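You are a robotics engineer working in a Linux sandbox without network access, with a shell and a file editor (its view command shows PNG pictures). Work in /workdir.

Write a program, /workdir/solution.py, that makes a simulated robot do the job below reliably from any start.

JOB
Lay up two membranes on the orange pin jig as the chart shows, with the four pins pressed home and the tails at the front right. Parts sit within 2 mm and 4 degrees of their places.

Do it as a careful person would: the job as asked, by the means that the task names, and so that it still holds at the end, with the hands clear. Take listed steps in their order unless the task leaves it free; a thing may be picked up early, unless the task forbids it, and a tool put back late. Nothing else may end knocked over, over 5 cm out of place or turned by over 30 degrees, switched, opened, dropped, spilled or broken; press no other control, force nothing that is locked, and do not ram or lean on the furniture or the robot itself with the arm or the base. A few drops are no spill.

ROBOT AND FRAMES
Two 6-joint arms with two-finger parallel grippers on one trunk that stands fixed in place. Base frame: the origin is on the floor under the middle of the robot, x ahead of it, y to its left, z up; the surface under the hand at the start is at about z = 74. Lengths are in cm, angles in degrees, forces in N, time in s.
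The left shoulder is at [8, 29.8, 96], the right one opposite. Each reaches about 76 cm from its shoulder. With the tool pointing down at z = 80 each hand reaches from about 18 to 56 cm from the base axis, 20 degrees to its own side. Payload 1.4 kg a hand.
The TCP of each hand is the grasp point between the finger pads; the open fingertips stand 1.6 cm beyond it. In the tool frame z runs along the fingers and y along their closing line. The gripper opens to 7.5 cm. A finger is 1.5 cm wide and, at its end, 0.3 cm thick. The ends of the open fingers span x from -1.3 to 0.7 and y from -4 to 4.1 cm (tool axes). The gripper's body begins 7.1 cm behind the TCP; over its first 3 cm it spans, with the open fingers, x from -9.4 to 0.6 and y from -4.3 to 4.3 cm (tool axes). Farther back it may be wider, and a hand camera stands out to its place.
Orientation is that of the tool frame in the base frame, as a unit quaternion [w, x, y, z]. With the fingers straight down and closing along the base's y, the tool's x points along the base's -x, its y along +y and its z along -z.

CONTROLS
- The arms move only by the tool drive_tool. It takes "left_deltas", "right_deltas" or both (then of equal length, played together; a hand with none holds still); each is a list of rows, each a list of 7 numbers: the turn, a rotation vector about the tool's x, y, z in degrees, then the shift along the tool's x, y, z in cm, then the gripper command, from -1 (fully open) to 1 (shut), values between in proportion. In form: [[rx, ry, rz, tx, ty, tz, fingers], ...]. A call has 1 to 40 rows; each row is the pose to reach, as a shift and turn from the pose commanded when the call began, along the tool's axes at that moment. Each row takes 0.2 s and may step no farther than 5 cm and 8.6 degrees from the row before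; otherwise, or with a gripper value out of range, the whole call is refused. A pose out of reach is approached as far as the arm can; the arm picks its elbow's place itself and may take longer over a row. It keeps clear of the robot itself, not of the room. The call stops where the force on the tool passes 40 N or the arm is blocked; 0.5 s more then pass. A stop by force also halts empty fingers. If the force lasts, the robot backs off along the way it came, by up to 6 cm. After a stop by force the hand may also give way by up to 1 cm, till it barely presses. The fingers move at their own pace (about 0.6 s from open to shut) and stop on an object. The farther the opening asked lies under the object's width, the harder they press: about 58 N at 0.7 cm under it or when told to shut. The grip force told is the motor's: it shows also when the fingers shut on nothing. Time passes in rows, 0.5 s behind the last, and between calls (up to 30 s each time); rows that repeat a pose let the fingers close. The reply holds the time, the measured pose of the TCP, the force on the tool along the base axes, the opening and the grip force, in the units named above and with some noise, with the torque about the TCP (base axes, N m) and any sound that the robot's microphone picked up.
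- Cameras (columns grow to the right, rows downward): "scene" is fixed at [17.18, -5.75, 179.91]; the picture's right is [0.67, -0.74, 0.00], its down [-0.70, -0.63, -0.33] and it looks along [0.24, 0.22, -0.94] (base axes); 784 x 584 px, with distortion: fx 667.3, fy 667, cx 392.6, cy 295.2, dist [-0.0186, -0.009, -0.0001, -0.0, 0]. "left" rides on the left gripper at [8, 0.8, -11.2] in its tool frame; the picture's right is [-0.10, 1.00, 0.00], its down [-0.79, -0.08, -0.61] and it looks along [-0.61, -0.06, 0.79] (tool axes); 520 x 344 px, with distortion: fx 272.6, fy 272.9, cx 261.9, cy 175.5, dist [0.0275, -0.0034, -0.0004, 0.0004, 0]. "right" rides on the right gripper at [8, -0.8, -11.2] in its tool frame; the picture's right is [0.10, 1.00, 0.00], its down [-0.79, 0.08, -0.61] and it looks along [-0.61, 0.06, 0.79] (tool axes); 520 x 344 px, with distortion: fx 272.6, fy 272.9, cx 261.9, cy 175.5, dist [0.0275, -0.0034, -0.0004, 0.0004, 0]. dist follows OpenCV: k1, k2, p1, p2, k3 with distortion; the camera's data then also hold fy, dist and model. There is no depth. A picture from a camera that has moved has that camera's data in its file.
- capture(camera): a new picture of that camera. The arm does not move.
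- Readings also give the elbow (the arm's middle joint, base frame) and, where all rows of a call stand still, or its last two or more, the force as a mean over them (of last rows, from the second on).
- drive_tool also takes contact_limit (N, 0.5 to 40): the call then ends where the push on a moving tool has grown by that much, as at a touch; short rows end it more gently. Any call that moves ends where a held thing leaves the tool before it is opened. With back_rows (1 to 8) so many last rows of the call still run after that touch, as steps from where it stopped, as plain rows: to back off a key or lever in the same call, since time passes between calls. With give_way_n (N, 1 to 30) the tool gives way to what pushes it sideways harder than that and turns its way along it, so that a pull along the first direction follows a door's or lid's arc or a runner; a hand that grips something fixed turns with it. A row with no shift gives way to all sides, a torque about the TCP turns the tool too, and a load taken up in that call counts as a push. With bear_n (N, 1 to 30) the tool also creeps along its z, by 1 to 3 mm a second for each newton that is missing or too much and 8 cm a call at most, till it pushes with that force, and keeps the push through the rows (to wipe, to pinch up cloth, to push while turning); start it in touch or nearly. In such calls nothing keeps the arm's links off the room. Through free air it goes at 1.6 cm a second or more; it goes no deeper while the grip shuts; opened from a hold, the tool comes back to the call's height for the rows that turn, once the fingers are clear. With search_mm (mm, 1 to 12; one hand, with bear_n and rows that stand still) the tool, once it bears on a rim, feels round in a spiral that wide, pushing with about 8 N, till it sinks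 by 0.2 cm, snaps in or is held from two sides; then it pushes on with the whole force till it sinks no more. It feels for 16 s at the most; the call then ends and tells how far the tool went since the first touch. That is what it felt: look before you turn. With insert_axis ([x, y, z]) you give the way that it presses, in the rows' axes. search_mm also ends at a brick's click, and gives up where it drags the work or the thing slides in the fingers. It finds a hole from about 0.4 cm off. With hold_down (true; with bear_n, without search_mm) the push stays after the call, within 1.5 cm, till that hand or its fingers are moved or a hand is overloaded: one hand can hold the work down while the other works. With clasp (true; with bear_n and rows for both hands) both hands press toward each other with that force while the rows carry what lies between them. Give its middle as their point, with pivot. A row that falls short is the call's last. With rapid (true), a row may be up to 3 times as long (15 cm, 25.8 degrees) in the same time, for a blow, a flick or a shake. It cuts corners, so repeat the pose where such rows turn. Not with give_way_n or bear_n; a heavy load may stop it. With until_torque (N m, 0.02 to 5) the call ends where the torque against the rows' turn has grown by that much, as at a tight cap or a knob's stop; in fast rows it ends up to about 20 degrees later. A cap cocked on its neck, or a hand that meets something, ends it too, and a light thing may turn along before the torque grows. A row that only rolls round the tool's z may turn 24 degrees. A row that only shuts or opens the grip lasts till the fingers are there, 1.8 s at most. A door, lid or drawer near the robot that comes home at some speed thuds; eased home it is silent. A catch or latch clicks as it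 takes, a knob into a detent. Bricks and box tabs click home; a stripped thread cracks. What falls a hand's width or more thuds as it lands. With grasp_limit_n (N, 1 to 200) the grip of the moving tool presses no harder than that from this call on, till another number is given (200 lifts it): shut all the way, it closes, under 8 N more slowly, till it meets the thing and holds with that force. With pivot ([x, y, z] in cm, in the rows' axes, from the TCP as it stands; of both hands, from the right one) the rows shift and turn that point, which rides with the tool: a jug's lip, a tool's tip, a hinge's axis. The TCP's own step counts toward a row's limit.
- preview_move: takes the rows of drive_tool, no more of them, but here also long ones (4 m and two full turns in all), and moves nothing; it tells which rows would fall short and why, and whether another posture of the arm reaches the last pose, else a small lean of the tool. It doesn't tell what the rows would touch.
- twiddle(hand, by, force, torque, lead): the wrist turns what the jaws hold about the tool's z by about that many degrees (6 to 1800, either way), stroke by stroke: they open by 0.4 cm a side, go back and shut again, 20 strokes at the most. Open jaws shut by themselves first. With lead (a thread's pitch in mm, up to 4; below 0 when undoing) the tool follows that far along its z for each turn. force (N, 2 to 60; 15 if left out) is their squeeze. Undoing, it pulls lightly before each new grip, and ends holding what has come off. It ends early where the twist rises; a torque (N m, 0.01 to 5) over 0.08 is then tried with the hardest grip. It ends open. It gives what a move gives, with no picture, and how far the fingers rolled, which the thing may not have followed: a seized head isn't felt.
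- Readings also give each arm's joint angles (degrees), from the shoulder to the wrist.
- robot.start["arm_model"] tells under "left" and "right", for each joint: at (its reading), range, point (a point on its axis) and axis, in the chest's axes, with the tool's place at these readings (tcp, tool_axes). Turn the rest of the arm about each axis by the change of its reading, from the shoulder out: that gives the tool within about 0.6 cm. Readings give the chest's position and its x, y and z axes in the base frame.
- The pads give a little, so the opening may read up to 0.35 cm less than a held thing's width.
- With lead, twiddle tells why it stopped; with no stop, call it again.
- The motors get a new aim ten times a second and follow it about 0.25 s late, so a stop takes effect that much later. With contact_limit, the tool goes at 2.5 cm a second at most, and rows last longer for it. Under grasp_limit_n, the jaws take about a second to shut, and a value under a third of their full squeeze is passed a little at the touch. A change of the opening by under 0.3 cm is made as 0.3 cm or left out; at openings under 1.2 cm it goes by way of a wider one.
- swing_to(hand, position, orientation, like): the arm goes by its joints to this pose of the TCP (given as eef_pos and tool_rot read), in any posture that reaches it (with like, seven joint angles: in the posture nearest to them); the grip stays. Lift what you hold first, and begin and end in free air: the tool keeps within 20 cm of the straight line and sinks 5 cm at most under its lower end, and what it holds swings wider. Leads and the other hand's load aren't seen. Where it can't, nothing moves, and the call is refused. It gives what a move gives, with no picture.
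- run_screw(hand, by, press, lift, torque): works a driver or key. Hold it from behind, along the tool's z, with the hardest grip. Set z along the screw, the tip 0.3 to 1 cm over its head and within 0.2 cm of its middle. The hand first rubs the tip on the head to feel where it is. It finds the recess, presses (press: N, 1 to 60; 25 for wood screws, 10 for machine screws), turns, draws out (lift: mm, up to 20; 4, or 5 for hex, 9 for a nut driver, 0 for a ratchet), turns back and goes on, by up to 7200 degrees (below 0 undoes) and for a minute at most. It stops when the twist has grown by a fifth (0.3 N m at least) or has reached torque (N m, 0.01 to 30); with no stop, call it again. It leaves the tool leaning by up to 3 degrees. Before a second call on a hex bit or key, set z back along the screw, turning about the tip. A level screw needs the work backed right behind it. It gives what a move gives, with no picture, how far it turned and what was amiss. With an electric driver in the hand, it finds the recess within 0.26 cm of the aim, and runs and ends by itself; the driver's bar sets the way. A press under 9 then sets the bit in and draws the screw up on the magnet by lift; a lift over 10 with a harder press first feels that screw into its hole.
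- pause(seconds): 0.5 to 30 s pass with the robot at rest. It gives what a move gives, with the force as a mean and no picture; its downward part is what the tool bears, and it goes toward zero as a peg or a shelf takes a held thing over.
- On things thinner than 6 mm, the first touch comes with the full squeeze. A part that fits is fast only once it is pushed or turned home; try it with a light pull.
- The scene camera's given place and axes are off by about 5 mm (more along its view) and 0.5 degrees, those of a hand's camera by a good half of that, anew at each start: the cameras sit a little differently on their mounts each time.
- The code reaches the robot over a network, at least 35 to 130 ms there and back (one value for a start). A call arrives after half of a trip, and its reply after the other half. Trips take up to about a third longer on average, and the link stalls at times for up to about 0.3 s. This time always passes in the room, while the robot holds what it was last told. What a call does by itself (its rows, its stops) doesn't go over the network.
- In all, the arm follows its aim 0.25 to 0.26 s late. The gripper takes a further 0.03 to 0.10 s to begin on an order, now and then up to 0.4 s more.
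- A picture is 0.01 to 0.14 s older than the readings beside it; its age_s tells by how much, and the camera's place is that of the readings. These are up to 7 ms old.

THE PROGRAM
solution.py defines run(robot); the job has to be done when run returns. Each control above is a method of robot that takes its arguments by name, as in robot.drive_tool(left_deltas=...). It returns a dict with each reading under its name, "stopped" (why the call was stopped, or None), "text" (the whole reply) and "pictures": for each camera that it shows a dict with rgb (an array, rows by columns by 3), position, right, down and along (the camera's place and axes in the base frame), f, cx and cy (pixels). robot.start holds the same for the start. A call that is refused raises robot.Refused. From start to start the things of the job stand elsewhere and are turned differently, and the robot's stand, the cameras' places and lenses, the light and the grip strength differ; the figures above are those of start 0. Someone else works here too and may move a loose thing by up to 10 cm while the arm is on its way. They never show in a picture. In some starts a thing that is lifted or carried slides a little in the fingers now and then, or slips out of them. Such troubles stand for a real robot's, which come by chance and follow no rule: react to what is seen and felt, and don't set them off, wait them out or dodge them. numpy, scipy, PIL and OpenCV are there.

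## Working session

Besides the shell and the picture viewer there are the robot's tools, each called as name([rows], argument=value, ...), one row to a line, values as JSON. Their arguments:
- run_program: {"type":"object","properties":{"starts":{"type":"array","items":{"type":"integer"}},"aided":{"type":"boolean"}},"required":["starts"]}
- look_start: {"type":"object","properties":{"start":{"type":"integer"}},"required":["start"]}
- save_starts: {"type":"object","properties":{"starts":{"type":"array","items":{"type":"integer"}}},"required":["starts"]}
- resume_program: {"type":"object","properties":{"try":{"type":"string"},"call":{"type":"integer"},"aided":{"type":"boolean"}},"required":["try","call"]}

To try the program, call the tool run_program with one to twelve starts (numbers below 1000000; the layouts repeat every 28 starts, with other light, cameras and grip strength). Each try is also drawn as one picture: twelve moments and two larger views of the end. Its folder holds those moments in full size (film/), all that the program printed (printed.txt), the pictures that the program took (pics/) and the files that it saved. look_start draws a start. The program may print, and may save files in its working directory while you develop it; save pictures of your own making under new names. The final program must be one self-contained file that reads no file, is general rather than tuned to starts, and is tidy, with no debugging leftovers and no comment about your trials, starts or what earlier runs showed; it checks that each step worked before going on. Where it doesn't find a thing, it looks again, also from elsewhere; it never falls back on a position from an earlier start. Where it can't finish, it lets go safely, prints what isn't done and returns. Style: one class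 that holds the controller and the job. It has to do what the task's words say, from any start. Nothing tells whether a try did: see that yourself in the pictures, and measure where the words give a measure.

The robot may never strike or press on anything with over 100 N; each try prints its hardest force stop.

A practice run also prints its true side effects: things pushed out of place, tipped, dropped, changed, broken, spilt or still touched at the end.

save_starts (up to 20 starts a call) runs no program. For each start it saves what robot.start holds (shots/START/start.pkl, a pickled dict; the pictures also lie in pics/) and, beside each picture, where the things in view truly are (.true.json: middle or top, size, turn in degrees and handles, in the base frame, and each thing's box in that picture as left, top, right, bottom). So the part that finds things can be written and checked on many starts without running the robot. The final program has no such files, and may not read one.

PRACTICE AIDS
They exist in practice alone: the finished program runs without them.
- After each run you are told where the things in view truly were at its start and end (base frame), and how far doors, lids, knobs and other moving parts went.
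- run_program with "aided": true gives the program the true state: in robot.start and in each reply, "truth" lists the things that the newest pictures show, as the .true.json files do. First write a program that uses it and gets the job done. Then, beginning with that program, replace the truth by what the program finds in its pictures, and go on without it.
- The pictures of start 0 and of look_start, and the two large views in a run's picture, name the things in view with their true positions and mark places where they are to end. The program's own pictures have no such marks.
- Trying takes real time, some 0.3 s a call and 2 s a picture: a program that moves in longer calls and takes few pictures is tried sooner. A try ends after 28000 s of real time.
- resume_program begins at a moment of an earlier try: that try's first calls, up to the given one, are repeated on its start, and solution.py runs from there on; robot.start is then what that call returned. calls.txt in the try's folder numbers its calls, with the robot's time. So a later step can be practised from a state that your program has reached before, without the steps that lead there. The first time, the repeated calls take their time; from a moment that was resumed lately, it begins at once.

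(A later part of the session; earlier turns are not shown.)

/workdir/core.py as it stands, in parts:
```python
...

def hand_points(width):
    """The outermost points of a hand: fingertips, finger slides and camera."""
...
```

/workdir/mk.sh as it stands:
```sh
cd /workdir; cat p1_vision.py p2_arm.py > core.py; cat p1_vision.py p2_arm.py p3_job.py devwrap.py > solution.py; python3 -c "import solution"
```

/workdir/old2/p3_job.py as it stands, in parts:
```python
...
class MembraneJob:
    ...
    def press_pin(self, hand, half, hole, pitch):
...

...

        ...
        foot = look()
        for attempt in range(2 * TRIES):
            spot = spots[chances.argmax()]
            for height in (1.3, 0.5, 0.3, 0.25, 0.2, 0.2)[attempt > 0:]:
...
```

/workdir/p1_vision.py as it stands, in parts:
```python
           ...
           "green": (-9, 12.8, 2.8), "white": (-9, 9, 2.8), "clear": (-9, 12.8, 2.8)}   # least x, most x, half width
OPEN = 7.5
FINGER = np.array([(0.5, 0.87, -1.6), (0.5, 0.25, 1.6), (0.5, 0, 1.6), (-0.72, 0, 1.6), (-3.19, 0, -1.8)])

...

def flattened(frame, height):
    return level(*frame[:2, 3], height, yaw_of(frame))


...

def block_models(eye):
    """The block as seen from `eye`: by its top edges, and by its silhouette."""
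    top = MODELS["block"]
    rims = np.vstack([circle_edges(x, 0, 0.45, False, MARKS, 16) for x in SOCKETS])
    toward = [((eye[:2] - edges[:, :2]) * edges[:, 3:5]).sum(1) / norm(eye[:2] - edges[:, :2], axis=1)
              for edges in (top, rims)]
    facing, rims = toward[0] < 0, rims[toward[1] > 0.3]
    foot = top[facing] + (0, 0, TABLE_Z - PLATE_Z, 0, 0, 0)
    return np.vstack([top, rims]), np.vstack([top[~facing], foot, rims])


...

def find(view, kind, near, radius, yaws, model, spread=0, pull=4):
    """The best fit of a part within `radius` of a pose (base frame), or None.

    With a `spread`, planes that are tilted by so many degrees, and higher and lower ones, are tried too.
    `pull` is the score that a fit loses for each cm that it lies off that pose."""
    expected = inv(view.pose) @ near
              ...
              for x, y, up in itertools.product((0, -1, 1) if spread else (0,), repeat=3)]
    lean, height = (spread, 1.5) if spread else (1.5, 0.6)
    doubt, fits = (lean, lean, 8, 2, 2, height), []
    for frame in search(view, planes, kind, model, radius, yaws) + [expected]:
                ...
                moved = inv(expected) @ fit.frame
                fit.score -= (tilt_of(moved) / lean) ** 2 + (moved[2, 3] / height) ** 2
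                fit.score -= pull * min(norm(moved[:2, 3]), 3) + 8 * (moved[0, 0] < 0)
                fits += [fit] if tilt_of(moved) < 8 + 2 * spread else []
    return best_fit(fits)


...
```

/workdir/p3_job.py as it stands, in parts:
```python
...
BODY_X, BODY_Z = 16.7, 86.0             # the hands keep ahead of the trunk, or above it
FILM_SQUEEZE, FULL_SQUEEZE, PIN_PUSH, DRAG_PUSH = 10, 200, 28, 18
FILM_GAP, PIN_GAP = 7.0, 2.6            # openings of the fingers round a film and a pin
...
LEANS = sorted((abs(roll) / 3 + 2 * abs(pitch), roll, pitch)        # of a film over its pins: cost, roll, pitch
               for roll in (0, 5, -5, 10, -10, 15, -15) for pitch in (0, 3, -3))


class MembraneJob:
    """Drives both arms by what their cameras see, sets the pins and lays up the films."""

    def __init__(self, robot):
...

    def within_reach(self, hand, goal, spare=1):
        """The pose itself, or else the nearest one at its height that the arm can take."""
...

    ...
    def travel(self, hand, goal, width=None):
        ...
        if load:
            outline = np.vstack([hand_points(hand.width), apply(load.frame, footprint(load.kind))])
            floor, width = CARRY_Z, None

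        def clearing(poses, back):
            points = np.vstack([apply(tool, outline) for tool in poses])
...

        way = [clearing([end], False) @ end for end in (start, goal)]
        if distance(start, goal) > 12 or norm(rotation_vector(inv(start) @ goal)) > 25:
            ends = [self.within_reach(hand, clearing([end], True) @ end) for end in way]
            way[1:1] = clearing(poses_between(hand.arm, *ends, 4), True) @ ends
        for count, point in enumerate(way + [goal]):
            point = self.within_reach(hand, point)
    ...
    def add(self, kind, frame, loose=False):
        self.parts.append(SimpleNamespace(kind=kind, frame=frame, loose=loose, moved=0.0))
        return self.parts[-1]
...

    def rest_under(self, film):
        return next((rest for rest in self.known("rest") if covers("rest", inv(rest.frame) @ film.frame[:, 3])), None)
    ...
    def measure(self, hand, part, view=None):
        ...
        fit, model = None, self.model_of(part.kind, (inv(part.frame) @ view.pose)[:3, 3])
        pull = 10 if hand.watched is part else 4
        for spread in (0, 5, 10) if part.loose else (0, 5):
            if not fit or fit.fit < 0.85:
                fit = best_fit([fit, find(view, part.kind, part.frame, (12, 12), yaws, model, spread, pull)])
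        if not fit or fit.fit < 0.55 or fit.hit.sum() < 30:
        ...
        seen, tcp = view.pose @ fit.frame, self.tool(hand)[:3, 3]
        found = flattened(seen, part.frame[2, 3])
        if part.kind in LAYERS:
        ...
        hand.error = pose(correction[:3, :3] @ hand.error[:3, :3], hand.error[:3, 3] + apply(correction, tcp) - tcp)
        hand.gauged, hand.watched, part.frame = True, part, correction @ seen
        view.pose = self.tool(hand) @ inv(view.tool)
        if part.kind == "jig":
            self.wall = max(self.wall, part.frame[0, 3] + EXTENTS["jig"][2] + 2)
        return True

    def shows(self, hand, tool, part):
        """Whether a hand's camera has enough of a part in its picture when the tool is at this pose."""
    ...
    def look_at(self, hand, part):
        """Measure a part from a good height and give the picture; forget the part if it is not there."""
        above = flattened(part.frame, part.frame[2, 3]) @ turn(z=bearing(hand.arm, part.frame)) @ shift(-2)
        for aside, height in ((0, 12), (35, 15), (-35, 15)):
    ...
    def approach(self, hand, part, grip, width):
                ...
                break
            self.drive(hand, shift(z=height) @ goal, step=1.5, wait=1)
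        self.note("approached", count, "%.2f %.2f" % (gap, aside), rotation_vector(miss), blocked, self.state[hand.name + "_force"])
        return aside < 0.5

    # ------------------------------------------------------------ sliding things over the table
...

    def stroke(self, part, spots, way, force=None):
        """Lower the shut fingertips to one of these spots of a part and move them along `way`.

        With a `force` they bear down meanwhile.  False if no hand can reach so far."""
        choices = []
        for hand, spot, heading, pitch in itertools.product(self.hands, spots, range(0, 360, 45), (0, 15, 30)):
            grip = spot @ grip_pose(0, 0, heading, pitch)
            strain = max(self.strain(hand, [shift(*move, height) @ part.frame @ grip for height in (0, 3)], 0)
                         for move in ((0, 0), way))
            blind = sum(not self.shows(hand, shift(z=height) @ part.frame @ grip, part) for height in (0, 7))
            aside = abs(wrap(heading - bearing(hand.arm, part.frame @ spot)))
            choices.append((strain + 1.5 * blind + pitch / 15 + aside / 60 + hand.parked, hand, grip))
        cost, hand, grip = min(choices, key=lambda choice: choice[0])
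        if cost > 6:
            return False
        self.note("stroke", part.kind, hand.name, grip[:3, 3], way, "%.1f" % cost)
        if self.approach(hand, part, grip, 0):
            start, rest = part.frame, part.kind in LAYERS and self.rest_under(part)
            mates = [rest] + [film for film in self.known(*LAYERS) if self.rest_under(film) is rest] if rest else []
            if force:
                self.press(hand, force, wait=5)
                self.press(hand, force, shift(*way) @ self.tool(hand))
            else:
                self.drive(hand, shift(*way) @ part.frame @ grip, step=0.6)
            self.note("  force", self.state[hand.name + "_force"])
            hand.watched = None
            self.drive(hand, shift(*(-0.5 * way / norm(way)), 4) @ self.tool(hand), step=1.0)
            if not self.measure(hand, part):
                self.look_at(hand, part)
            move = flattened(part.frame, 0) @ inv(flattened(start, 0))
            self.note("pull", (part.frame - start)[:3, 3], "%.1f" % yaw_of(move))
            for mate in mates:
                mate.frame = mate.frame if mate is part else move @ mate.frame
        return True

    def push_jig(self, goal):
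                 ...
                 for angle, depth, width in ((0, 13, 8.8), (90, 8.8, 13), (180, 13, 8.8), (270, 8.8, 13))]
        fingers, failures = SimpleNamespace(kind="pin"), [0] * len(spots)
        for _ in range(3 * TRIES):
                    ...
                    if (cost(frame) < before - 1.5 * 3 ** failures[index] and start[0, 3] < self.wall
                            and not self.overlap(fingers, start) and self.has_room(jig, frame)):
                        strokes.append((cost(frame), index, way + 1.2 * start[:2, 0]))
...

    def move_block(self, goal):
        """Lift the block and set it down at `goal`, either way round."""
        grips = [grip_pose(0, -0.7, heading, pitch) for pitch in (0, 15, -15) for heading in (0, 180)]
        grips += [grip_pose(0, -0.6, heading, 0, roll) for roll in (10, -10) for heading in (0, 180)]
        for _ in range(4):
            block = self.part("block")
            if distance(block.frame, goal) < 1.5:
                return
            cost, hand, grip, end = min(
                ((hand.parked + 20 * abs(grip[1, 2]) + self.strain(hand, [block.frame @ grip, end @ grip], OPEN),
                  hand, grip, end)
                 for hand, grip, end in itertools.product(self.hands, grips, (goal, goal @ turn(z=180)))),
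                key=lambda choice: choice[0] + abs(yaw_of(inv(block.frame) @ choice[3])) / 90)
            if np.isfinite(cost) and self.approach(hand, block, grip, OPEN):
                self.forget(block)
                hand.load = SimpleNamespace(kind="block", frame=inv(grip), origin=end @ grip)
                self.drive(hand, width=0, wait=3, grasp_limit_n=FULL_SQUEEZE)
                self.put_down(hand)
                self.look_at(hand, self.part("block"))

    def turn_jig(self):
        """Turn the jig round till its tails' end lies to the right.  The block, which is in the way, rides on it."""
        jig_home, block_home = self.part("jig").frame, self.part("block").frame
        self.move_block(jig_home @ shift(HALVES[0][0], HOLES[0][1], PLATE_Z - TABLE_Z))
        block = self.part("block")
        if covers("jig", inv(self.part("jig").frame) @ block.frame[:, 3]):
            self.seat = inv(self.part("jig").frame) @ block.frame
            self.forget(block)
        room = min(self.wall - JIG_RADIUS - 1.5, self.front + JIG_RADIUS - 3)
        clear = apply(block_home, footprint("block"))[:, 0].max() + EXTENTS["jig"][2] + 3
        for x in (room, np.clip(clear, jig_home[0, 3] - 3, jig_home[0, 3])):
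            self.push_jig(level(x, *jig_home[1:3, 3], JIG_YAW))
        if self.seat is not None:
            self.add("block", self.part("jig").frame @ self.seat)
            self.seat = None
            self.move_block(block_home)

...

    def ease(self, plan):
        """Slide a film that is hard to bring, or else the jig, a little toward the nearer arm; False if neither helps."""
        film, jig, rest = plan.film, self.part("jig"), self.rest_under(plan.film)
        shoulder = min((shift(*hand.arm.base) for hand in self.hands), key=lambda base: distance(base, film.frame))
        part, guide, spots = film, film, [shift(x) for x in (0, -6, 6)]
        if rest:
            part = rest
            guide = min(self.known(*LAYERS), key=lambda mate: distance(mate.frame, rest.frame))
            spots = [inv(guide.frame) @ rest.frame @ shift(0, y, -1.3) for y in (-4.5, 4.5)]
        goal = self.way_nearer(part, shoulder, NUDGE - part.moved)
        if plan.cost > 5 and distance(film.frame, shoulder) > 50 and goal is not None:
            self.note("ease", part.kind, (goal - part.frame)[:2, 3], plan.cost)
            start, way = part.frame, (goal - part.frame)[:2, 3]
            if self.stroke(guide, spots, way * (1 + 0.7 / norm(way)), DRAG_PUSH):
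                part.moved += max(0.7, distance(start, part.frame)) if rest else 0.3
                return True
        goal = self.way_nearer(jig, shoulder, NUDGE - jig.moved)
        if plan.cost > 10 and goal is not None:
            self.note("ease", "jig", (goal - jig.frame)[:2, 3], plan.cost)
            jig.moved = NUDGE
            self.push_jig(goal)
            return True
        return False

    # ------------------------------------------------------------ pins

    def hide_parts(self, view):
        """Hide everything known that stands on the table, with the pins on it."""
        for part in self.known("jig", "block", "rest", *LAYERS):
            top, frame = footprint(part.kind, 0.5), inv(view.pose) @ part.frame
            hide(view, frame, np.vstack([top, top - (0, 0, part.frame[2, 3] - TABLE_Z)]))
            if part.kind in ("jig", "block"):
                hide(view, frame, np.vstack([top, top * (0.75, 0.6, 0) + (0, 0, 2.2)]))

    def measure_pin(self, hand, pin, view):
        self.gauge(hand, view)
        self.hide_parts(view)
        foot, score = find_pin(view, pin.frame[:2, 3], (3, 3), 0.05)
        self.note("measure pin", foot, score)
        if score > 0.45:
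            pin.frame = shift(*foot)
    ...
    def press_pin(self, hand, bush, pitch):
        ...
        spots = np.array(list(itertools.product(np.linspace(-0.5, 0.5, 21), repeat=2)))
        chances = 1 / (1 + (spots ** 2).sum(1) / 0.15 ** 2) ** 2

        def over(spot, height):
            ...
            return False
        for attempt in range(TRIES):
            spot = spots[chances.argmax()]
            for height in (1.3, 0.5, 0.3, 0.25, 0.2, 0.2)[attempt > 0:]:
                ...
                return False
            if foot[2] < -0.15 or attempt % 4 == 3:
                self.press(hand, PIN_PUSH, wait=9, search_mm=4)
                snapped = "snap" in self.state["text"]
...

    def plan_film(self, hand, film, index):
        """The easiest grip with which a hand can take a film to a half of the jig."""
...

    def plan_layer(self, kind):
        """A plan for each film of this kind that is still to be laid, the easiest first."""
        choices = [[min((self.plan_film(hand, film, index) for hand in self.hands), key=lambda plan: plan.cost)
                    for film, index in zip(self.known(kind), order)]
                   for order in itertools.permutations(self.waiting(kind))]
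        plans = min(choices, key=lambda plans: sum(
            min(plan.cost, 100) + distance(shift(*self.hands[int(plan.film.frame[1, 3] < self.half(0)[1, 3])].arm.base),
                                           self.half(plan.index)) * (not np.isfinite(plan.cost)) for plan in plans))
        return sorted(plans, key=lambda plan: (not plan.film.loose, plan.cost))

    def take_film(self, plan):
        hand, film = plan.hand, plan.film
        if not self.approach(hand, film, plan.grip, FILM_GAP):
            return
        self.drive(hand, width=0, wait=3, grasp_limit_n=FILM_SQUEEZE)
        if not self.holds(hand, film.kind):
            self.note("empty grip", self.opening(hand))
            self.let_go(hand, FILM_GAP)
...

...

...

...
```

View /workdir/pics/a.png

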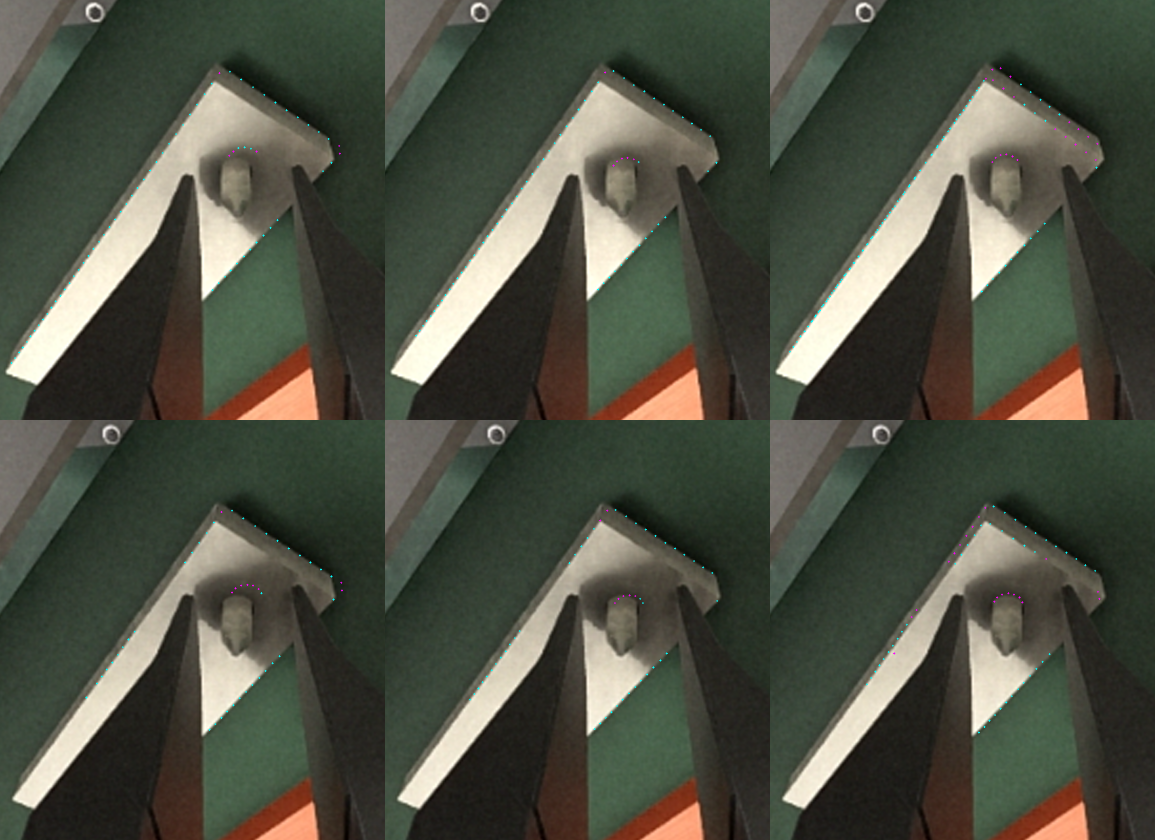

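```bash
cd /workdir && cat > t29.py <<'E'
from mock import *
from t3 import logview,corrected,draw
import glob,re
for run in ('30_16','30_3','30_13','30_17','30_18','30_20','30_1','30_2'):
    L,N=load(run,True); c=0
    txt={int(l.split()[0]):l for l in open(__import__('show').folder(run)+'/out.txt') if re.match(r'\d+ measure \w+ block fit',l)}
    for k,n in enumerate(N):
        if n[1]=='measure' and n[0] in txt and float(txt[n[0]].split()[5])>.95 and c<3:
            h=0 if L[n[0]][1]['camera']=='left' else 1
            v=logview(L,n[0]); v.tool=n[5][h]; corrected(v,N[k+1][2][h][0]) if N[k+1][0]==n[0] or True else 0
            B=[f for kk,f in N[k+1][3] if kk=='block'][0]; e=inv(v.pose)@B; eye=inv(e)[:3,3]
            f=track(v,e,block_models(eye)[0]); 
            if not f or f.share[2]<.8: continue
            e=f.frame; eye=inv(e)[:3,3]
            for name,p0,p1,d in (('end',(np.sign(eye[0])*7,-1.5),(np.sign(eye[0])*7,1.5),abs(eye[0])-7),('side',(-5,np.sign(eye[1])*2),(5,np.sign(eye[1])*2),abs(eye[1])-2)):
                if d<4.5: continue
                zs=np.arange(.2,-1.7,-.15); P=np.array([[(*(np.array(p0)+t*(np.array(p1)-p0)),z) for t in np.linspace(0,1,9)] for z in zs])
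                px=project(v,apply(e,P)); ok=in_sight(v,px).all(0)
                if ok.sum()>3: print(run,n[0],name,'%.0f'%d,np.round(sample(v.grey,px)[:,ok].mean(1)).astype(int)); c+=1
print(zs)
E
python3 t29.py
```

```text
30_16 23 end 6 [170 129  87  69  66  65  63  59  48  33  20  14  14]
30_16 25 end 6 [155 124  89  81  79  76  73  69  62  38  19  16  18]
30_16 96 end 5 [151 126 101  87  82  80  78  72  61  44  28  21  19]
30_3 20 side 5 [197 173 148 130 122 119 119 116 107  95  80  70  64]
30_3 22 side 5 [203 173 136 119 115 114 115 116 110  91  72  63  62]
30_3 49 side 5 [209 181 148 131 124 121 120 120 113  93  71  61  61]
30_13 16 side 9 [225 192 152 141 138 136 133 133 129  99  67  59  62]
30_13 39 side 11 [234 205 154 144 142 140 136 135 137 101  63  61  65]
30_13 45 side 11 [208 198 143 139 137 133 128 124 130  94  58  64  68]
30_17 14 end 5 [202 159 116  92  84  82  80  76  67  51  35  25  22]
30_17 14 side 7 [209 181 147 129 122 119 118 118 111  95  76  65  62]
30_17 16 end 6 [184 153 103  91  88  83  78  74  67  47  25  23  26]
30_17 16 side 6 [218 188 145 128 125 122 120 124 119  93  69  62  64]
30_18 23 side 7 [200 166 128 106 100  98  98  98  92  79  67  63  62]
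30_18 48 side 5 [192 165 133 112 103 100 100  99  95  86  76  68  65]
30_18 50 side 6 [183 152 113  94  89  87  87  87  83  71  60  55  56]
30_1 14 side 11 [208 177 127 115 111 106 101  99  98  74  53  52  55]
30_1 38 side 11 [190 162 108  98  96  92  89  87  85  63  44  44  47]
30_1 72 side 10 [213 177 130 115 112 107 103 103  99  76  56  53  56]
30_2 19 side 9 [235 209 177 159 153 151 150 148 135 107  80  67  67]
30_2 21 side 8 [230 204 165 151 148 145 143 145 138 103  69  60  63]
30_2 29 side 8 [238 211 179 162 157 156 155 153 142 115  84  69  67]
[ 0.2   0.05 -0.1  -0.25 -0.4  -0.55 -0.7  -0.85 -1.   -1.15 -1.3  -1.45 -1.6 ]
```

```bash
cd /workdir && cat > ed.py <<'E'
def sub(f,a,b,n=1):
    s=open(f).read(); assert s.count(a)>=1,(f,a); assert n==0 or s.count(a)==n,(a,s.count(a)); open(f,'w').write(s.replace(a,b))
def method(f,name,new):
    """replace a whole function or method"""
    import re
    s=open(f).read(); m=re.search(r'^( *)def %s\(.*?(?=^\1(?:def |@|# ---)|^\S|\Z)'%name,s,re.S|re.M) if new.startswith(' ') or not new else re.search(r'^def %s\(.*?\n(?=^\S|\Z)'%name,s,re.S|re.M)
    assert m,name
    old=m.group(0); tail=old[len(old.rstrip('\n')):]
    open(f,'w').write(s[:m.start()]+(new.rstrip('\n')+tail if new else '')+s[m.end():])
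V,A,J='p1_vision.py','p2_arm.py','p3_job.py'
E
python3 - <<'E'
from ed import *
method(V,'block_models','''def block_models(eye):
    """The block as seen from `eye`: each side that faces it may show best at its top or at its foot."""
    def toward(edges):
        return ((eye[:2] - edges[:, :2]) * edges[:, 3:5]).sum(1) / norm(eye[:2] - edges[:, :2], axis=1)

    top, rims = MODELS["block"], np.vstack([circle_edges(x, 0, 0.45, False, MARKS, 16) for x in SOCKETS])
    end, side = ((toward(top) < 0) & (abs(top[:, axis]) > 0.5) for axis in (3, 4))
    return [np.vstack([top + np.outer(low, (0, 0, TABLE_Z - PLATE_Z, 0, 0, 0)), rims[toward(rims) > 0.3]])
            for low in (0 * end, end, side, end | side)]
''')
sub(V,'spread=0, pull=4):','spread=0, steady=False):')
sub(V,'''    `pull` is the score that a fit loses for each cm that it lies off that pose."""''','''    `steady` tells that the pose stems from a picture taken close by, and deserves more trust."""''')
sub(V,'''    lean, height = (spread, 1.5) if spread else (1.5, 0.6)
''','''    lean, height = (spread, 1.5) if spread else (1.5, 0.3 if steady else 0.6)
''')
sub(V,'''fit.score -= pull * min(''','''fit.score -= (10 if steady else 4) * min(''')
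sub(J,'''        pull = 10 if hand.watched is part else 4
''','''        steady = hand.watched is part
''')
sub(J,'model, spread, pull)','model, spread, steady)')
E
python3 - <<'E'
import re
s=open('/workdir/t28.py').read()
s=s.replace("top,sil=block_models(eye); both=np.vstack([top,sil[sil[:,2]<-1]])","").replace("(('top',top),('sil',sil),('both',both))","enumerate(block_models(eye))").replace("(1.5,1.5,8,2,2,.6)","(1.5,1.5,8,2,2,.3)")
open('/workdir/t28.py','w').write(s)
E
sh mk.sh; python3 t28.py
```

```text
98 0 56 0.92 [0.95 0.   0.5  0.  ] [-0.3  -0.09 -0.09]
98 1 46 0.91 [1. 0. 0. 0.] [ 0.06 -0.13  0.02]
98 2 52 0.89 [0.92 0.   0.5  0.  ] [-0.01  0.34 -0.93]
98 3 52 0.92 [0.98 0.   0.17 0.  ] [ 0.4   0.36 -0.93]
100 0 19 0.81 [0.93 0.   0.14 0.  ] [-0.45  0.01 -0.02]
100 1 19 0.84 [1. 0. 0. 0.] [-0.02  0.   -0.  ]
100 2 21 0.80 [0.9  0.   0.29 0.  ] [ 0.36  0.51 -0.9 ]
100 3 30 0.86 [0.95 0.   0.29 0.  ] [ 0.33  0.48 -0.89]
102 0 59 0.98 [0.98 0.   0.   0.  ] [-0.2   0.13 -0.09]
102 1 57 0.98 [1. 0. 0. 0.] [-0.16  0.14 -0.14]
102 2 53 0.95 [0.97 0.   0.   0.  ] [ 0.21  0.59 -0.75]
102 3 57 0.98 [1. 0. 0. 0.] [ 0.13  0.58 -0.72]
```

```bash
cd /workdir && python3 - <<'E'
from ed import *
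sub(V,'circle_edges(x, 0, 0.45, False, MARKS, 16) for x in SOCKETS','circle_edges(x, 0, 0.45, False, DOTS, 16) for x in SOCKETS')
sub(V,'''                fit.score -= (tilt_of(moved) / lean) ** 2 + (moved[2, 3] / height) ** 2
                fit.score -= (10 if steady else 4) * min(norm(moved[:2, 3]), 3) + 8 * (moved[0, 0] < 0)
''','''                aside = norm(moved[:2, 3])
                fit.score -= (tilt_of(moved) / lean) ** 2 + (moved[2, 3] / height) ** 2 + 8 * (moved[0, 0] < 0)
                fit.score -= 4 * min(aside, 3) + 14 * steady * min(aside / 0.45, 1) ** 2
''')
sub(V,'''OPEN = 7.5
''','''SOLIDS = {"jig": [(-13, 13, -8.8, 8.8, 0)], "block": [(-7, 7, -2, 2, 0)],      # boxes: x from, to, y from, to, top
          "pin": [(-0.4, 0.4, -0.4, 0.4, 3)],
          "rest": [(-7.5, 7.5, -11.5, 11.5, -1.55)] + [(-6.7, 6.7, y - 1.5, y + 1.5, -0.05) for y in (-9, 0, 9)],
          "white": [(-9, 9, -2.8, 2.8, 0)],
          **dict.fromkeys(("green", "clear"), [(-9, 9, -2.8, 2.8, 0), (9, 12.8, -2.4, -0.6, 0)])}
OPEN = 7.5
''')
sub(A,'''def hand_points(width):''','''def finger_points(width):
    """Points all over the lower ends of both fingers."""
    return np.array([(x, side * (width / 2 + y), z) for z, back, thick in ((1.6, 0.72, 0.25), (0.8, 1.3, 0.4), (-0.6, 2.3, 0.7))
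                     for x in (0.5, -back / 3, -back) for y in (0, thick) for side in (-1, 1)])


def hand_points(width):''')

# ---- job
sub(J,'''    def within_reach(self''','''    def clearance(self, points, margin=0.0, but=None):
        """How high each point is above what lies under it.  Things count as wider by the margin."""
        solids = [(part.frame, box) for part in self.parts if part is not but for box in SOLIDS[part.kind]]
        solids += [(jig.frame @ BUSHES[index] @ shift(z=-PIN_DEPTH), SOLIDS["pin"][0])
                   for jig in self.known("jig") for index in self.pins]
        heights = points[:, 2] - TABLE_Z
        for frame, (x0, x1, y0, y1, top) in solids:
            x, y, z = ((points - frame[:3, 3]) @ frame[:3, :3]).T
            over = (x > x0 - margin) & (x < x1 + margin) & (y > y0 - margin) & (y < y1 + margin)
            heights[over] = np.minimum(heights, z - top)[over]
        return heights

    def room(self, tool, width, margin, but=None):
        """How far the fingers could sink from this pose."""
        return self.clearance(apply(tool, finger_points(width)), margin, but).min()

    def within_reach(self''')
sub(J,'''            outline = np.vstack([hand_points(hand.width), apply(load.frame, footprint(load.kind))])
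''','''            underside = load.frame @ shift(z=(TABLE_Z - PLATE_Z) * (load.kind == "block"))
            outline = np.vstack([hand_points(hand.width), apply(underside, footprint(load.kind))])
''')
sub(J,'def clearing(poses, back)','def lift(poses, back)'); sub(J,'clearing([end], False)','lift([end], False)'); sub(J,'clearing([end], True)','lift([end], True)')
sub(J,'''            way[1:1] = clearing(poses_between(hand.arm, *ends, 4), True) @ ends
''','''            ends = lift(poses_between(hand.arm, *ends, 4), True) @ ends
            tightest = min(poses_between(hand.arm, *ends, 4), key=lambda tool: self.slack(hand, tool, hand.width))
            detour = [self.within_reach(hand, tightest, 4)] * bool(self.slack(hand, tightest, hand.width) < 0)
            way[1:1] = [ends[0], *detour, ends[1]]
''')
sub(J,'''        if part.kind == "jig":
            self.wall =''','''        if part.kind in LAYERS and not part.loose and fit.shown > 0.7:
            self.follow(part, former)
        if part.kind == "jig":
            self.wall =''')
sub(J,'''        hand.gauged, hand.watched, part.frame = True, part, correction @ seen
''','''        former = part.frame
        hand.gauged, hand.watched, part.frame = True, part, correction @ seen
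''')
sub(J,'''        if part.kind in LAYERS and not part.loose and fit.shown > 0.7:
            self.follow(part, former)
''','''        if part.kind in LAYERS and not part.loose:
            part.loose = fit.shown > 0.7 and (tilt_of(part.frame) > 8 or abs(part.frame[2, 3] - REST_Z) > 1.2)
            if not part.loose:
                self.follow(part, former)
''')
sub(J,'''    def shows(self''','''    def follow(self, film, former):
        """A film on a rest has been seen away from its former pose: so are the rest and its other films."""
        move = flattened(film.frame, 0) @ inv(flattened(former, 0))
        for rest in self.known("rest"):
            riders = [other for other in self.known(*LAYERS) if not other.loose and other is not film
                      and covers("rest", inv(rest.frame) @ other.frame[:, 3])]
            for part in [rest, *riders] if covers("rest", inv(rest.frame) @ former[:, 3]) else ():
                part.frame = move @ part.frame

    def shows(self''')
method(J,'stroke','''    def stroke(self, part, spots, way, force=None):
        """Lower the shut fingertips to one of these spots of a part and move them along `way`.

        With a `force` they bear down meanwhile.  False if no hand can get there and reach so far."""
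        choices = []
        for spot, heading, pitch in itertools.product(spots, range(0, 360, 45), (0, 15, 30)):
            grip = spot @ grip_pose(0, 0, heading, pitch)
            rooms = [self.room(part.frame @ grip, 0, margin) for margin in (0.3, 0.7)]
            for hand in self.hands if rooms[0] > -0.35 else ():
                cost = max(self.strain(hand, [shift(*move, height) @ part.frame @ grip for height in (0, 3)], 0)
                           for move in ((0, 0), way))
                if np.isfinite(cost):
                    blind = sum(not self.shows(hand, shift(z=height) @ part.frame @ grip, part) for height in (0, 7))
                    aside = abs(wrap(heading - bearing(hand.arm, part.frame @ spot)))
                    cost += 1.5 * blind + pitch / 15 + aside / 60 + hand.parked + (rooms[1] < -0.35)
                    choices.append((cost, hand, grip))
        cost, hand, grip = min(choices, key=lambda choice: choice[0], default=(np.inf, None, None))
        if cost > 7:
            return False
        self.note("stroke", part.kind, hand.name, grip[:3, 3], way, "%.1f" % cost)
        if self.approach(hand, part, grip, 0):
            start = part.frame  # dev
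            if force:
                self.press(hand, force, wait=5)
                self.press(hand, force, shift(*way) @ self.tool(hand))
            else:
                self.drive(hand, shift(*way) @ part.frame @ grip, step=0.6)
            self.note("  force", self.state[hand.name + "_force"])
            hand.watched = None
            self.drive(hand, shift(*(-0.5 * way / norm(way)), 4) @ self.tool(hand), step=1.0)
            if not self.measure(hand, part):
                self.look_at(hand, part)
            self.note("pull", (part.frame - start)[:3, 3], "%.1f" % yaw_of(inv(start) @ part.frame))
        return True
''')
sub(J,'''        fingers, failures = SimpleNamespace(kind="pin"), [0] * len(spots)''','''        failures = [0] * len(spots)''')
sub(J,'''                            and not self.overlap(fingers, start) and self.has_room(jig, frame)):''','''                            and self.has_room(jig, frame)):''')
method(J,'move_block','''    def move_block(self, goal):
        """Lift the block and set it down at `goal`, either way round."""
        grips = [(abs(x) / 3 + abs(pitch) / 15, grip_pose(x, -0.7, heading, pitch))
                 for x in (0, 3.5, -3.5) for heading in (0, 180) for pitch in (0, 15, 28, -15)]
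        for _ in range(5):
            block = self.part("block")
            if distance(block.frame, goal) < 1.5:
                return
            cost, hand, grip, end = min(
                ((extra + hand.parked + self.strain(hand, [block.frame @ grip, end @ grip], OPEN)
                  + abs(yaw_of(inv(block.frame) @ end)) / 90, hand, grip, end)
                 for hand, (extra, grip), end in itertools.product(self.hands, grips, (goal, goal @ turn(z=180)))),
                key=lambda choice: choice[0])
            self.note("block plan", hand.name, grip[:3, 3], cost)
            if np.isfinite(cost) and self.approach(hand, block, grip, OPEN):
                self.forget(block)
                hand.load = SimpleNamespace(kind="block", frame=inv(grip), origin=end @ grip)
                self.drive(hand, width=0, wait=3, grasp_limit_n=FULL_SQUEEZE)
                self.put_down(hand)
                self.look_at(hand, self.part("block"))
        raise RuntimeError("the pin block could not be moved")
''')
method(J,'turn_jig','''    def turn_jig(self):
        """Turn the jig round till its tails' end lies to the right.  The block, which is in the way, rides on it."""
        jig_home, block_home = self.part("jig").frame, self.part("block").frame
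        self.move_block(jig_home @ level(HALVES[0][0], 0, PLATE_Z - TABLE_Z, 90))
        self.seat = inv(self.part("jig").frame) @ self.part("block").frame
        self.forget(self.part("block"))
        room = min(self.wall - JIG_RADIUS - 1.5, self.front + JIG_RADIUS - 3)
        clear = apply(block_home, footprint("block"))[:, 0].max() + EXTENTS["jig"][2] + 3
        for x in (room, np.clip(clear, jig_home[0, 3] - 3, jig_home[0, 3])):
            self.push_jig(level(x, *jig_home[1:3, 3], JIG_YAW))
        self.add("block", self.part("jig").frame @ self.seat)
        self.seat = None
        self.move_block(block_home)
        if self.jig_is_turned():
            raise RuntimeError("the jig could not be turned round")
''')
sub(J,'''            spots = [inv(guide.frame) @ rest.frame @ shift(0, y, -1.3) for y in (-4.5, 4.5)]''','''            spots = [shift(inv(guide.frame)[0] @ rest.frame[:, 3], side * y, -1.3)
                     for side in (-1, 1) for y in (3.9, 4.5, 5.1)]''')
# pins
sub(J,'''        chances = 1 / (1 + (spots ** 2).sum(1) / 0.15 ** 2) ** 2
''','''        doubt = spots @ turn(z=heading)[:2, :2] / (0.22, 0.13)      # the jaws centre the pin in one direction only
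        chances = 1 / (1 + (doubt ** 2).sum(1)) ** 2
''')
sub(J,'''        for attempt in range(TRIES):
            spot = spots[chances.argmax()]''','''        for attempt in range(2 * TRIES):
            spot = spots[chances.argmax()]''')
sub(J,'''            if foot[2] < -0.15 or attempt % 4 == 3:
                self.press(hand, PIN_PUSH, wait=9, search_mm=4)''','''            if foot[2] < -0.15 or attempt % 4 == 3:
                self.press(hand, PIN_PUSH, wait=9, search_mm=4 if foot[2] < -0.15 else 7)''')
E
sh mk.sh; grep -n "def set_pin" -A22 p3_job.py
```

```text
675:    def set_pin(self, index):
676-        """Bring a pin to this bush and press it home."""
677-        plan = None
678-        for _ in range(TRIES):
679-            if plan and plan.hand.load:
680-                self.look_at(plan.hand, self.part("jig"))
681-            else:
682-                self.sockets = [(kind, foot) for kind, foot in self.sockets if kind != "pin" or self.known("pin")]
683-                if not self.sockets and not (self.known("rest") and self.look_for_pins()):
684-                    self.sockets = [("block", shift(x, 0, -PIN_DEPTH)) for x in SOCKETS]
685-                plan = self.plan_pin(BUSHES[index])
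686-                if plan is None:
687-                    break
688-                self.note("pin plan", index, 0, plan.hand.name, plan.pitch, plan.socket, round(plan.cost, 1))
689-                self.take_pin(plan)
690-            if plan.hand.load and self.press_pin(plan.hand, BUSHES[index], plan.pitch):
691-                self.pins.append(index)
692-                self.let_go(plan.hand, PIN_GAP)
693-                return
694-        raise RuntimeError("a pin could not be set")
695-
696-    # ------------------------------------------------------------ films
697-
```

```bash
cd /workdir && python3 - <<'E'
from ed import *
sub(J,'''        move = flattened(film.frame, 0) @ inv(flattened(former, 0))
        for rest in self.known("rest"):
            riders = [other for other in self.known(*LAYERS) if not other.loose and other is not film
                      and covers("rest", inv(rest.frame) @ other.frame[:, 3])]
            for part in [rest, *riders] if covers("rest", inv(rest.frame) @ former[:, 3]) else ():
                part.frame = move @ part.frame
''','''        move, rest = flattened(film.frame) @ inv(flattened(former)), self.rest_near(film)
        if rest and abs(yaw_of(move)) < 30:
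            for part in [rest, *self.films_on(rest)]:
                part.frame = part.frame if part is film else move @ part.frame
''')
method(J,'rest_under','''    def rest_near(self, film):
        return next((rest for rest in self.known("rest") if distance(rest.frame, film.frame) < 21), None)

    def films_on(self, rest):
        return [film for film in self.known(*LAYERS) if not film.loose and self.rest_near(film) is rest]
''')
sub(V,'''def flattened(frame, height):
    return level(*frame[:2, 3], height, yaw_of(frame))''','''def flattened(frame, height=None):
    return level(*frame[:2, 3], frame[2, 3] if height is None else height, yaw_of(frame))''')
sub(J,'flattened(seen, part.frame[2, 3])','flattened(seen, part.frame[2, 3])')
sub(J,'above = flattened(part.frame, part.frame[2, 3]) @','above = flattened(part.frame) @')
sub(J,'loose=loose, moved=0.0)','loose=loose, moved=0.0, misses=0)')
sub(J,'''            self.drive(hand, shift(z=height) @ goal, step=1.5, wait=1)
        self.note("approached"''','''            self.drive(hand, shift(z=height) @ goal, step=1.5, wait=1, **({"contact_limit": 18} if part.loose else {}))
        self.note("approached"''')
sub(J,'''        return aside < 0.5
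''','''        return aside < 0.5 and gap < 0.7
''')
method(J,'ease','''    def ease(self, plan):
        """Slide a film that is hard to bring, its rest or the jig to a better place; False if nothing helps."""
        film, jig, rest = plan.film, self.part("jig"), self.rest_near(plan.film)
        if film.loose and (plan.cost > 9 or film.misses > 1) and film.moved < 5 and self.slide_film(plan):
            return True
        shoulder = min((shift(*hand.arm.base) for hand in self.hands), key=lambda base: distance(base, film.frame))
        goal = self.way_nearer(rest, shoulder, NUDGE - rest.moved) if rest and self.films_on(rest) else None
        if plan.cost > 5 and distance(film.frame, shoulder) > 50 and goal is not None:
            self.note("ease", "rest", (goal - rest.frame)[:2, 3], plan.cost)
            guide = min(self.films_on(rest), key=lambda mate: distance(mate.frame, rest.frame))
            spots = [shift(inv(guide.frame)[0] @ rest.frame[:, 3], side * y, -1.3)
                     for side in (-1, 1) for y in (3.9, 4.5, 5.1)]
            start, way = rest.frame, (goal - rest.frame)[:2, 3]
            if self.stroke(guide, spots, way * (1 + 0.7 / norm(way)), REST_PUSH):
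                rest.moved += max(0.5, distance(start, rest.frame))
                return True
        goal = self.way_nearer(jig, shoulder, NUDGE - jig.moved)
        if 10 < plan.lean_cost and goal is not None:
            self.note("ease", "jig", (goal - jig.frame)[:2, 3], plan.cost)
            jig.moved = NUDGE
            self.push_jig(goal)
            return True
        return False

    def slide_film(self, plan):
        """Drag a film that lies badly to a place where the fingers get at it; False if there is none."""
        film, choices = plan.film, []
        start = self.settled(film, film.frame, 0.4)
        gaps = self.clearance(apply(start, FILM_POINTS), but=film)
        for angle, length in itertools.product(range(0, 360, 45), (3, 7)):
            way = length * turn(z=yaw_of(start) + angle)[:2, 0]
            path = [apply(shift(*(share * way)) @ start, FILM_POINTS) for share in (0.25, 0.5, 0.75, 1)]
            blocked = [(self.clearance(points, but=film) < -0.3).sum() for points in path]
            if max(blocked) <= (gaps < -0.3).sum() and not blocked[-1] and self.on_table(path[-1]):
                goal = self.settled(film, flattened(shift(*way) @ start), 3)
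                cost = min(self.plan_film(hand, film, plan.index, goal).cost for hand in self.hands)
                reach = min(distance(goal, shift(*hand.arm.base)) for hand in self.hands)
                choices.append((min(cost, 30) + length / 4 + reach / 3, cost, way))
        spots = sorted((shift(x, y, 0.3) for (x, y, _), gap in zip(FILM_POINTS, gaps) if gap < 0.7 and abs(y) < 2.5),
                       key=lambda spot: norm(spot[:2, 3]))
        for _, cost, way in sorted(choices, key=lambda choice: choice[0])[:3]:
            self.note("slide", way, cost, plan.cost, film.misses)
            if (cost < plan.cost - 1 or film.misses > 1 or np.isinf(plan.cost)) and any(
                    self.stroke(film, spots[first:first + 4], way, FILM_PUSH) for first in range(0, len(spots), 4)):
                film.moved, film.misses = film.moved + 1, 0
                return True
        return False

    def on_table(self, points):
        beside = abs(points[:, 1] - self.part("jig").frame[1, 3])
        return points[:, 0].min() > self.front - 3 and points[:, 0].max() < self.wall + 8 and beside.max() < 50

    def settled(self, film, frame, most):
        """This pose of a film, raised or lowered by at most so much till the film just touches what is under it."""
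        return shift(z=-np.clip(self.clearance(apply(frame, FILM_POINTS), -0.3, film).min(), -most, most)) @ frame
''')
method(J,'plan_film','''    def plan_film(self, hand, film, index, frame):
        """The easiest grip with which a hand can take a film from this pose to a half of the jig."""
        best = SimpleNamespace(cost=np.inf, lean_cost=0, film=film, index=index)
        if max(distance(place, shift(*hand.arm.base)) for place in (frame, self.half(index))) > 70:
            return best
        for cost, x, depth, heading, pitch, roll in FILM_GRIPS:
            if cost >= best.cost:
                break
            tool = frame @ grip_pose(x, 0, heading, pitch, roll)
            cost += self.strain(hand, [shift(z=height) @ tool for height in (-depth, 1.5)], FILM_GAP)
            if cost >= best.cost:
                continue
            room = min(self.room(tool, GRIP_WIDTHS[film.kind], 0.1, film), self.room(tool, FILM_GAP, 0.1, film) + 0.25)
            grounded, sink = room < depth + 0.1, min(depth, room)
            bite = sink - EXTENTS[film.kind][2] * abs(np.sin(np.radians(roll)))
            if bite < (-0.2 if grounded else 0.25):
                continue
            grip = grip_pose(x, -sink, heading, pitch, roll)
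            lean_cost = self.plan_lean(hand, self.half(index), grip)[0]
            cost += lean_cost + grounded + (bite < 0.25) + 3 * (self.room(tool, FILM_GAP, 0.8, film) < sink - 0.6)
            best.lean_cost = max(best.lean_cost, lean_cost) if np.isinf(best.cost) else best.lean_cost
            if cost < best.cost:
                best = SimpleNamespace(cost=cost, lean_cost=lean_cost, film=film, index=index, hand=hand, grip=grip,
                                       grounded=grounded)
                best.text = (x, round(float(sink), 2), heading, pitch, roll, bool(grounded))  # dev
        return best
''')
method(J,'plan_layer','''    def plan_layer(self, kind):
        """The plan for the film of this kind that is to be laid next."""
        def plan(film, index):
            frame = self.settled(film, film.frame, 0.4 * film.loose)
            return min((self.plan_film(hand, film, index, frame) for hand in self.hands),
                       key=lambda plan: (plan.cost, -plan.lean_cost))

        def effort(plan):
            hand = self.hands[int(plan.film.frame[1, 3] < self.half(0)[1, 3])]
            return plan.cost if np.isfinite(plan.cost) else 100 + distance(shift(*hand.arm.base), self.half(plan.index))

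        if self.lacking(kind) > 0:
            self.look_around(kind)
        choices = [[plan(film, index) for film, index in zip(self.known(kind), order)]
                   for order in itertools.permutations(self.waiting(kind))]
        plans = min(choices, key=lambda plans: sum(map(effort, plans)))
        return min(plans, key=lambda plan: (not plan.film.loose, plan.cost))
''')
method(J,'take_film','''    def take_film(self, plan):
        """Grip a film by its long edges.  Where it lies on something, the fingertips slide over that."""
        hand, film = plan.hand, plan.film
        film.misses += 1
        if not self.approach(hand, film, shift(z=0.35 * plan.grounded) @ plan.grip, FILM_GAP):
            return
        if plan.grounded:
            self.press(hand, FILM_PUSH, wait=6)
            self.press(hand, FILM_PUSH, width=0, wait=6, grasp_limit_n=FILM_SQUEEZE)
        else:
            self.drive(hand, width=0, wait=3, grasp_limit_n=FILM_SQUEEZE)
        if not self.holds(hand, film.kind):
            self.note("empty grip", self.opening(hand))
            self.let_go(hand, FILM_GAP)
            film.loose = True
            self.look_at(hand, film)
            return
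        self.forget(film)
        frame = inv(self.tool(hand)) @ film.frame
        frame = shift(y=-(frame @ shift(inv(frame)[0, 3]))[1, 3]) @ frame
        hand.load = SimpleNamespace(kind=film.kind, frame=frame, origin=self.tool(hand))
        self.see(hand)
        self.rise(hand, 2)
''')
sub(J,'''            if self.lacking(kind) > 0:
                self.look_around(kind)
            plan = self.plan_layer(kind)[0]
            while self.ease(plan):
                if self.lacking(kind) > 0:
                    self.look_around(kind)
                plan = self.plan_layer(kind)[0]
''','''            plan = self.plan_layer(kind)
            for _ in range(TRIES):
                if not self.ease(plan):
                    break
                plan = self.plan_layer(kind)
''')
sub(J,'FILM_SQUEEZE, FULL_SQUEEZE, PIN_PUSH, DRAG_PUSH = 10, 200, 28, 18','FILM_SQUEEZE, FULL_SQUEEZE = 10, 200\nFILM_PUSH, REST_PUSH, PIN_PUSH = 5, 18, 28')
sub(J,'''               for roll in (0, 5, -5, 10, -10, 15, -15) for pitch in (0, 3, -3))
''','''               for roll in (0, 5, -5, 10, -10, 15, -15) for pitch in (0, 3, -3))
FILM_GRIPS = sorted((abs(x) / 3 + (depth < 0.8) + abs(pitch) / 10 + abs(roll) / 2, x, depth, heading, pitch, roll)
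                    for x in (0, -2.5, 2.5, -5, 5) for depth in (0.55, 0.85) for heading in (0, 180)
                    for pitch in (0, 10, 20, 28, -10, -20) for roll in (0, 5, -5, 10, -10))
FILM_POINTS = np.array([(x, y, 0) for x in np.linspace(-9, 9, 13) for y in (-2.8, -1.9, 0, 1.9, 2.8)])
''')
E
sh mk.sh; cat > t30.py <<'E'
from mock import *
import time
for run,call,kind in (('30_1',124,'green'),('30_1',147,'green'),('30_3',124,'green'),('27_21',250,'green'),('27_19',160,'green')):
    job,L,N=mock(run,call); job.pins=[0,1,2,3]; t=time.time()
    for k in LAYERS:
        for f in job.known(k):
            print(run,k,f.frame[:3,3],[('%.1f/%.1f'%(p.cost,p.lean_cost),getattr(p,'text','')) for i in (0,1) for p in [min((job.plan_film(h,f,i,f.frame) for h in job.hands),key=lambda p:(p.cost,-p.lean_cost))]])
    print('%.1fs'%(time.time()-t))
E
python3 t30.py
```

```text
30_1 green [ 60.28 -30.37  76.05] [('6.8/0.1', (0, 0.85, 180, 20, 5, False)), ('13.1/4.4', (5, 0.85, 0, -10, 10, True))]
30_1 green [47.46 31.12 76.05] [('2.8/0.0', (0, 0.85, 0, 28, 0, False)), ('9.2/4.5', (-5, 0.55, 180, -20, 0, False))]
30_1 white [56.23 32.47 76.05] [('3.5/0.0', (0, 0.85, 0, 28, 0, False)), ('9.3/3.1', (-5, 0.55, 180, -10, 5, False))]
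30_1 white [ 42.31 -26.78  76.05] [('3.1/0.3', (0, 0.85, 180, 28, 0, False)), ('10.9/4.7', (5, 0.55, 0, -10, 5, False))]
30_1 clear [ 51.14 -28.32  76.05] [('3.1/0.3', (0, 0.85, 180, 28, 0, False)), ('10.9/4.7', (5, 0.55, 0, -10, 5, False))]
30_1 clear [36.36 31.09 76.05] [('4.8/0.0', (0, -0.18, 0, 28, 0, True)), ('9.4/3.8', (-5, -0.2, 180, -20, 0, True))]
19.8s
30_1 green [ 60.28 -30.37  76.05] [('6.7/0.0', (0, 0.85, 180, 20, 5, False)), ('12.7/4.0', (5, 0.85, 0, -10, 10, True))]
30_1 white [56.23 32.47 76.05] [('3.5/0.0', (0, 0.85, 0, 28, 0, False)), ('9.2/2.9', (-5, 0.85, 180, -20, 5, False))]
30_1 white [ 42.31 -26.78  76.05] [('2.9/0.1', (0, 0.85, 180, 28, 0, False)), ('10.5/4.3', (5, 0.55, 0, -10, 5, False))]
30_1 clear [ 51.14 -28.32  76.05] [('2.9/0.1', (0, 0.85, 180, 28, 0, False)), ('10.5/4.3', (5, 0.55, 0, -10, 5, False))]
30_1 clear [36.36 31.09 76.05] [('4.8/0.0', (0, -0.18, 0, 28, 0, True)), ('9.4/4.8', (-5, -0.08, 180, -10, 0, True))]
15.5s
30_3 green [37.65 37.65 76.05] [('0.0/0.0', (0, 0.85, 0, 0, 0, False)), ('0.0/0.0', (0, 0.85, 0, 0, 0, False))]
30_3 green [ 53.29 -23.51  76.05] [('2.0/0.0', (0, 0.85, 180, 20, 0, False)), ('4.4/0.8', (2.5, 0.85, 180, 28, 0, False))]
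30_3 white [46.47 37.41 76.05] [('0.0/0.0', (0, 0.85, 0, 0, 0, False)), ('0.0/0.0', (0, 0.85, 0, 0, 0, False))]
30_3 white [ 36.03 -20.44  76.05] [('11.8/0.0', (5, 0.85, 0, -20, 0, False)), ('14.9/5.1', (5, 0.85, 180, 10, -10, True))]
30_3 clear [28.55 36.31 76.05] [('0.0/0.0', (0, 0.85, 0, 0, 0, False)), ('0.0/0.0', (0, 0.85, 0, 0, 0, False))]
30_3 clear [ 43.56 -19.59  76.05] [('4.7/0.0', (5, -0.04, 180, 10, 0, True)), ('6.5/0.0', (5, -0.18, 180, 28, 0, True))]
7.9s
27_21 white [58.09 54.18 76.05] [('inf/0.0', ''), ('inf/0.0', '')]
27_21 white [ 45.81 -11.79  76.05] [('5.6/0.0', (-5, 0.85, 0, 28, 0, False)), ('6.3/0.7', (-5, 0.85, 0, 28, 0, False))]
27_21 clear [ 55.07 -12.59  75.96] [('9.3/3.8', (5, 0.55, 180, 28, 0, False)), ('inf/inf', '')]
27_21 clear [40.58 48.65 76.05] [('0.0/0.0', (0, 0.85, 0, 0, 0, False)), ('1.7/1.7', (0, 0.85, 180, 0, 0, False))]
11.9s
27_19 green [ 58.78 -20.53  76.05] [('8.8/0.4', (0, 0.85, 180, 28, 5, False)), ('13.5/2.9', (5, 0.79, 180, 28, 10, True))]
27_19 white [58.05 44.4  76.05] [('5.6/0.6', (0, 0.85, 0, 0, 10, False)), ('5.6/0.6', (0, 0.85, 0, 0, 10, False))]
27_19 white [ 40.72 -20.18  76.05] [('3.2/0.4', (0, 0.85, 180, 28, 0, False)), ('8.6/0.4', (-5, 0.85, 0, 28, 5, False))]
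27_19 clear [40.34 41.13 76.05] [('0.0/0.0', (0, 0.85, 0, 0, 0, False)), ('0.1/0.1', (0, 0.85, 180, 0, 0, False))]
27_19 clear [ 49.61 -20.1   76.19] [('3.2/0.4', (0, 0.85, 180, 28, 0, False)), ('11.5/3.6', (5, 0.55, 180, 28, 5, False))]
11.5s
```

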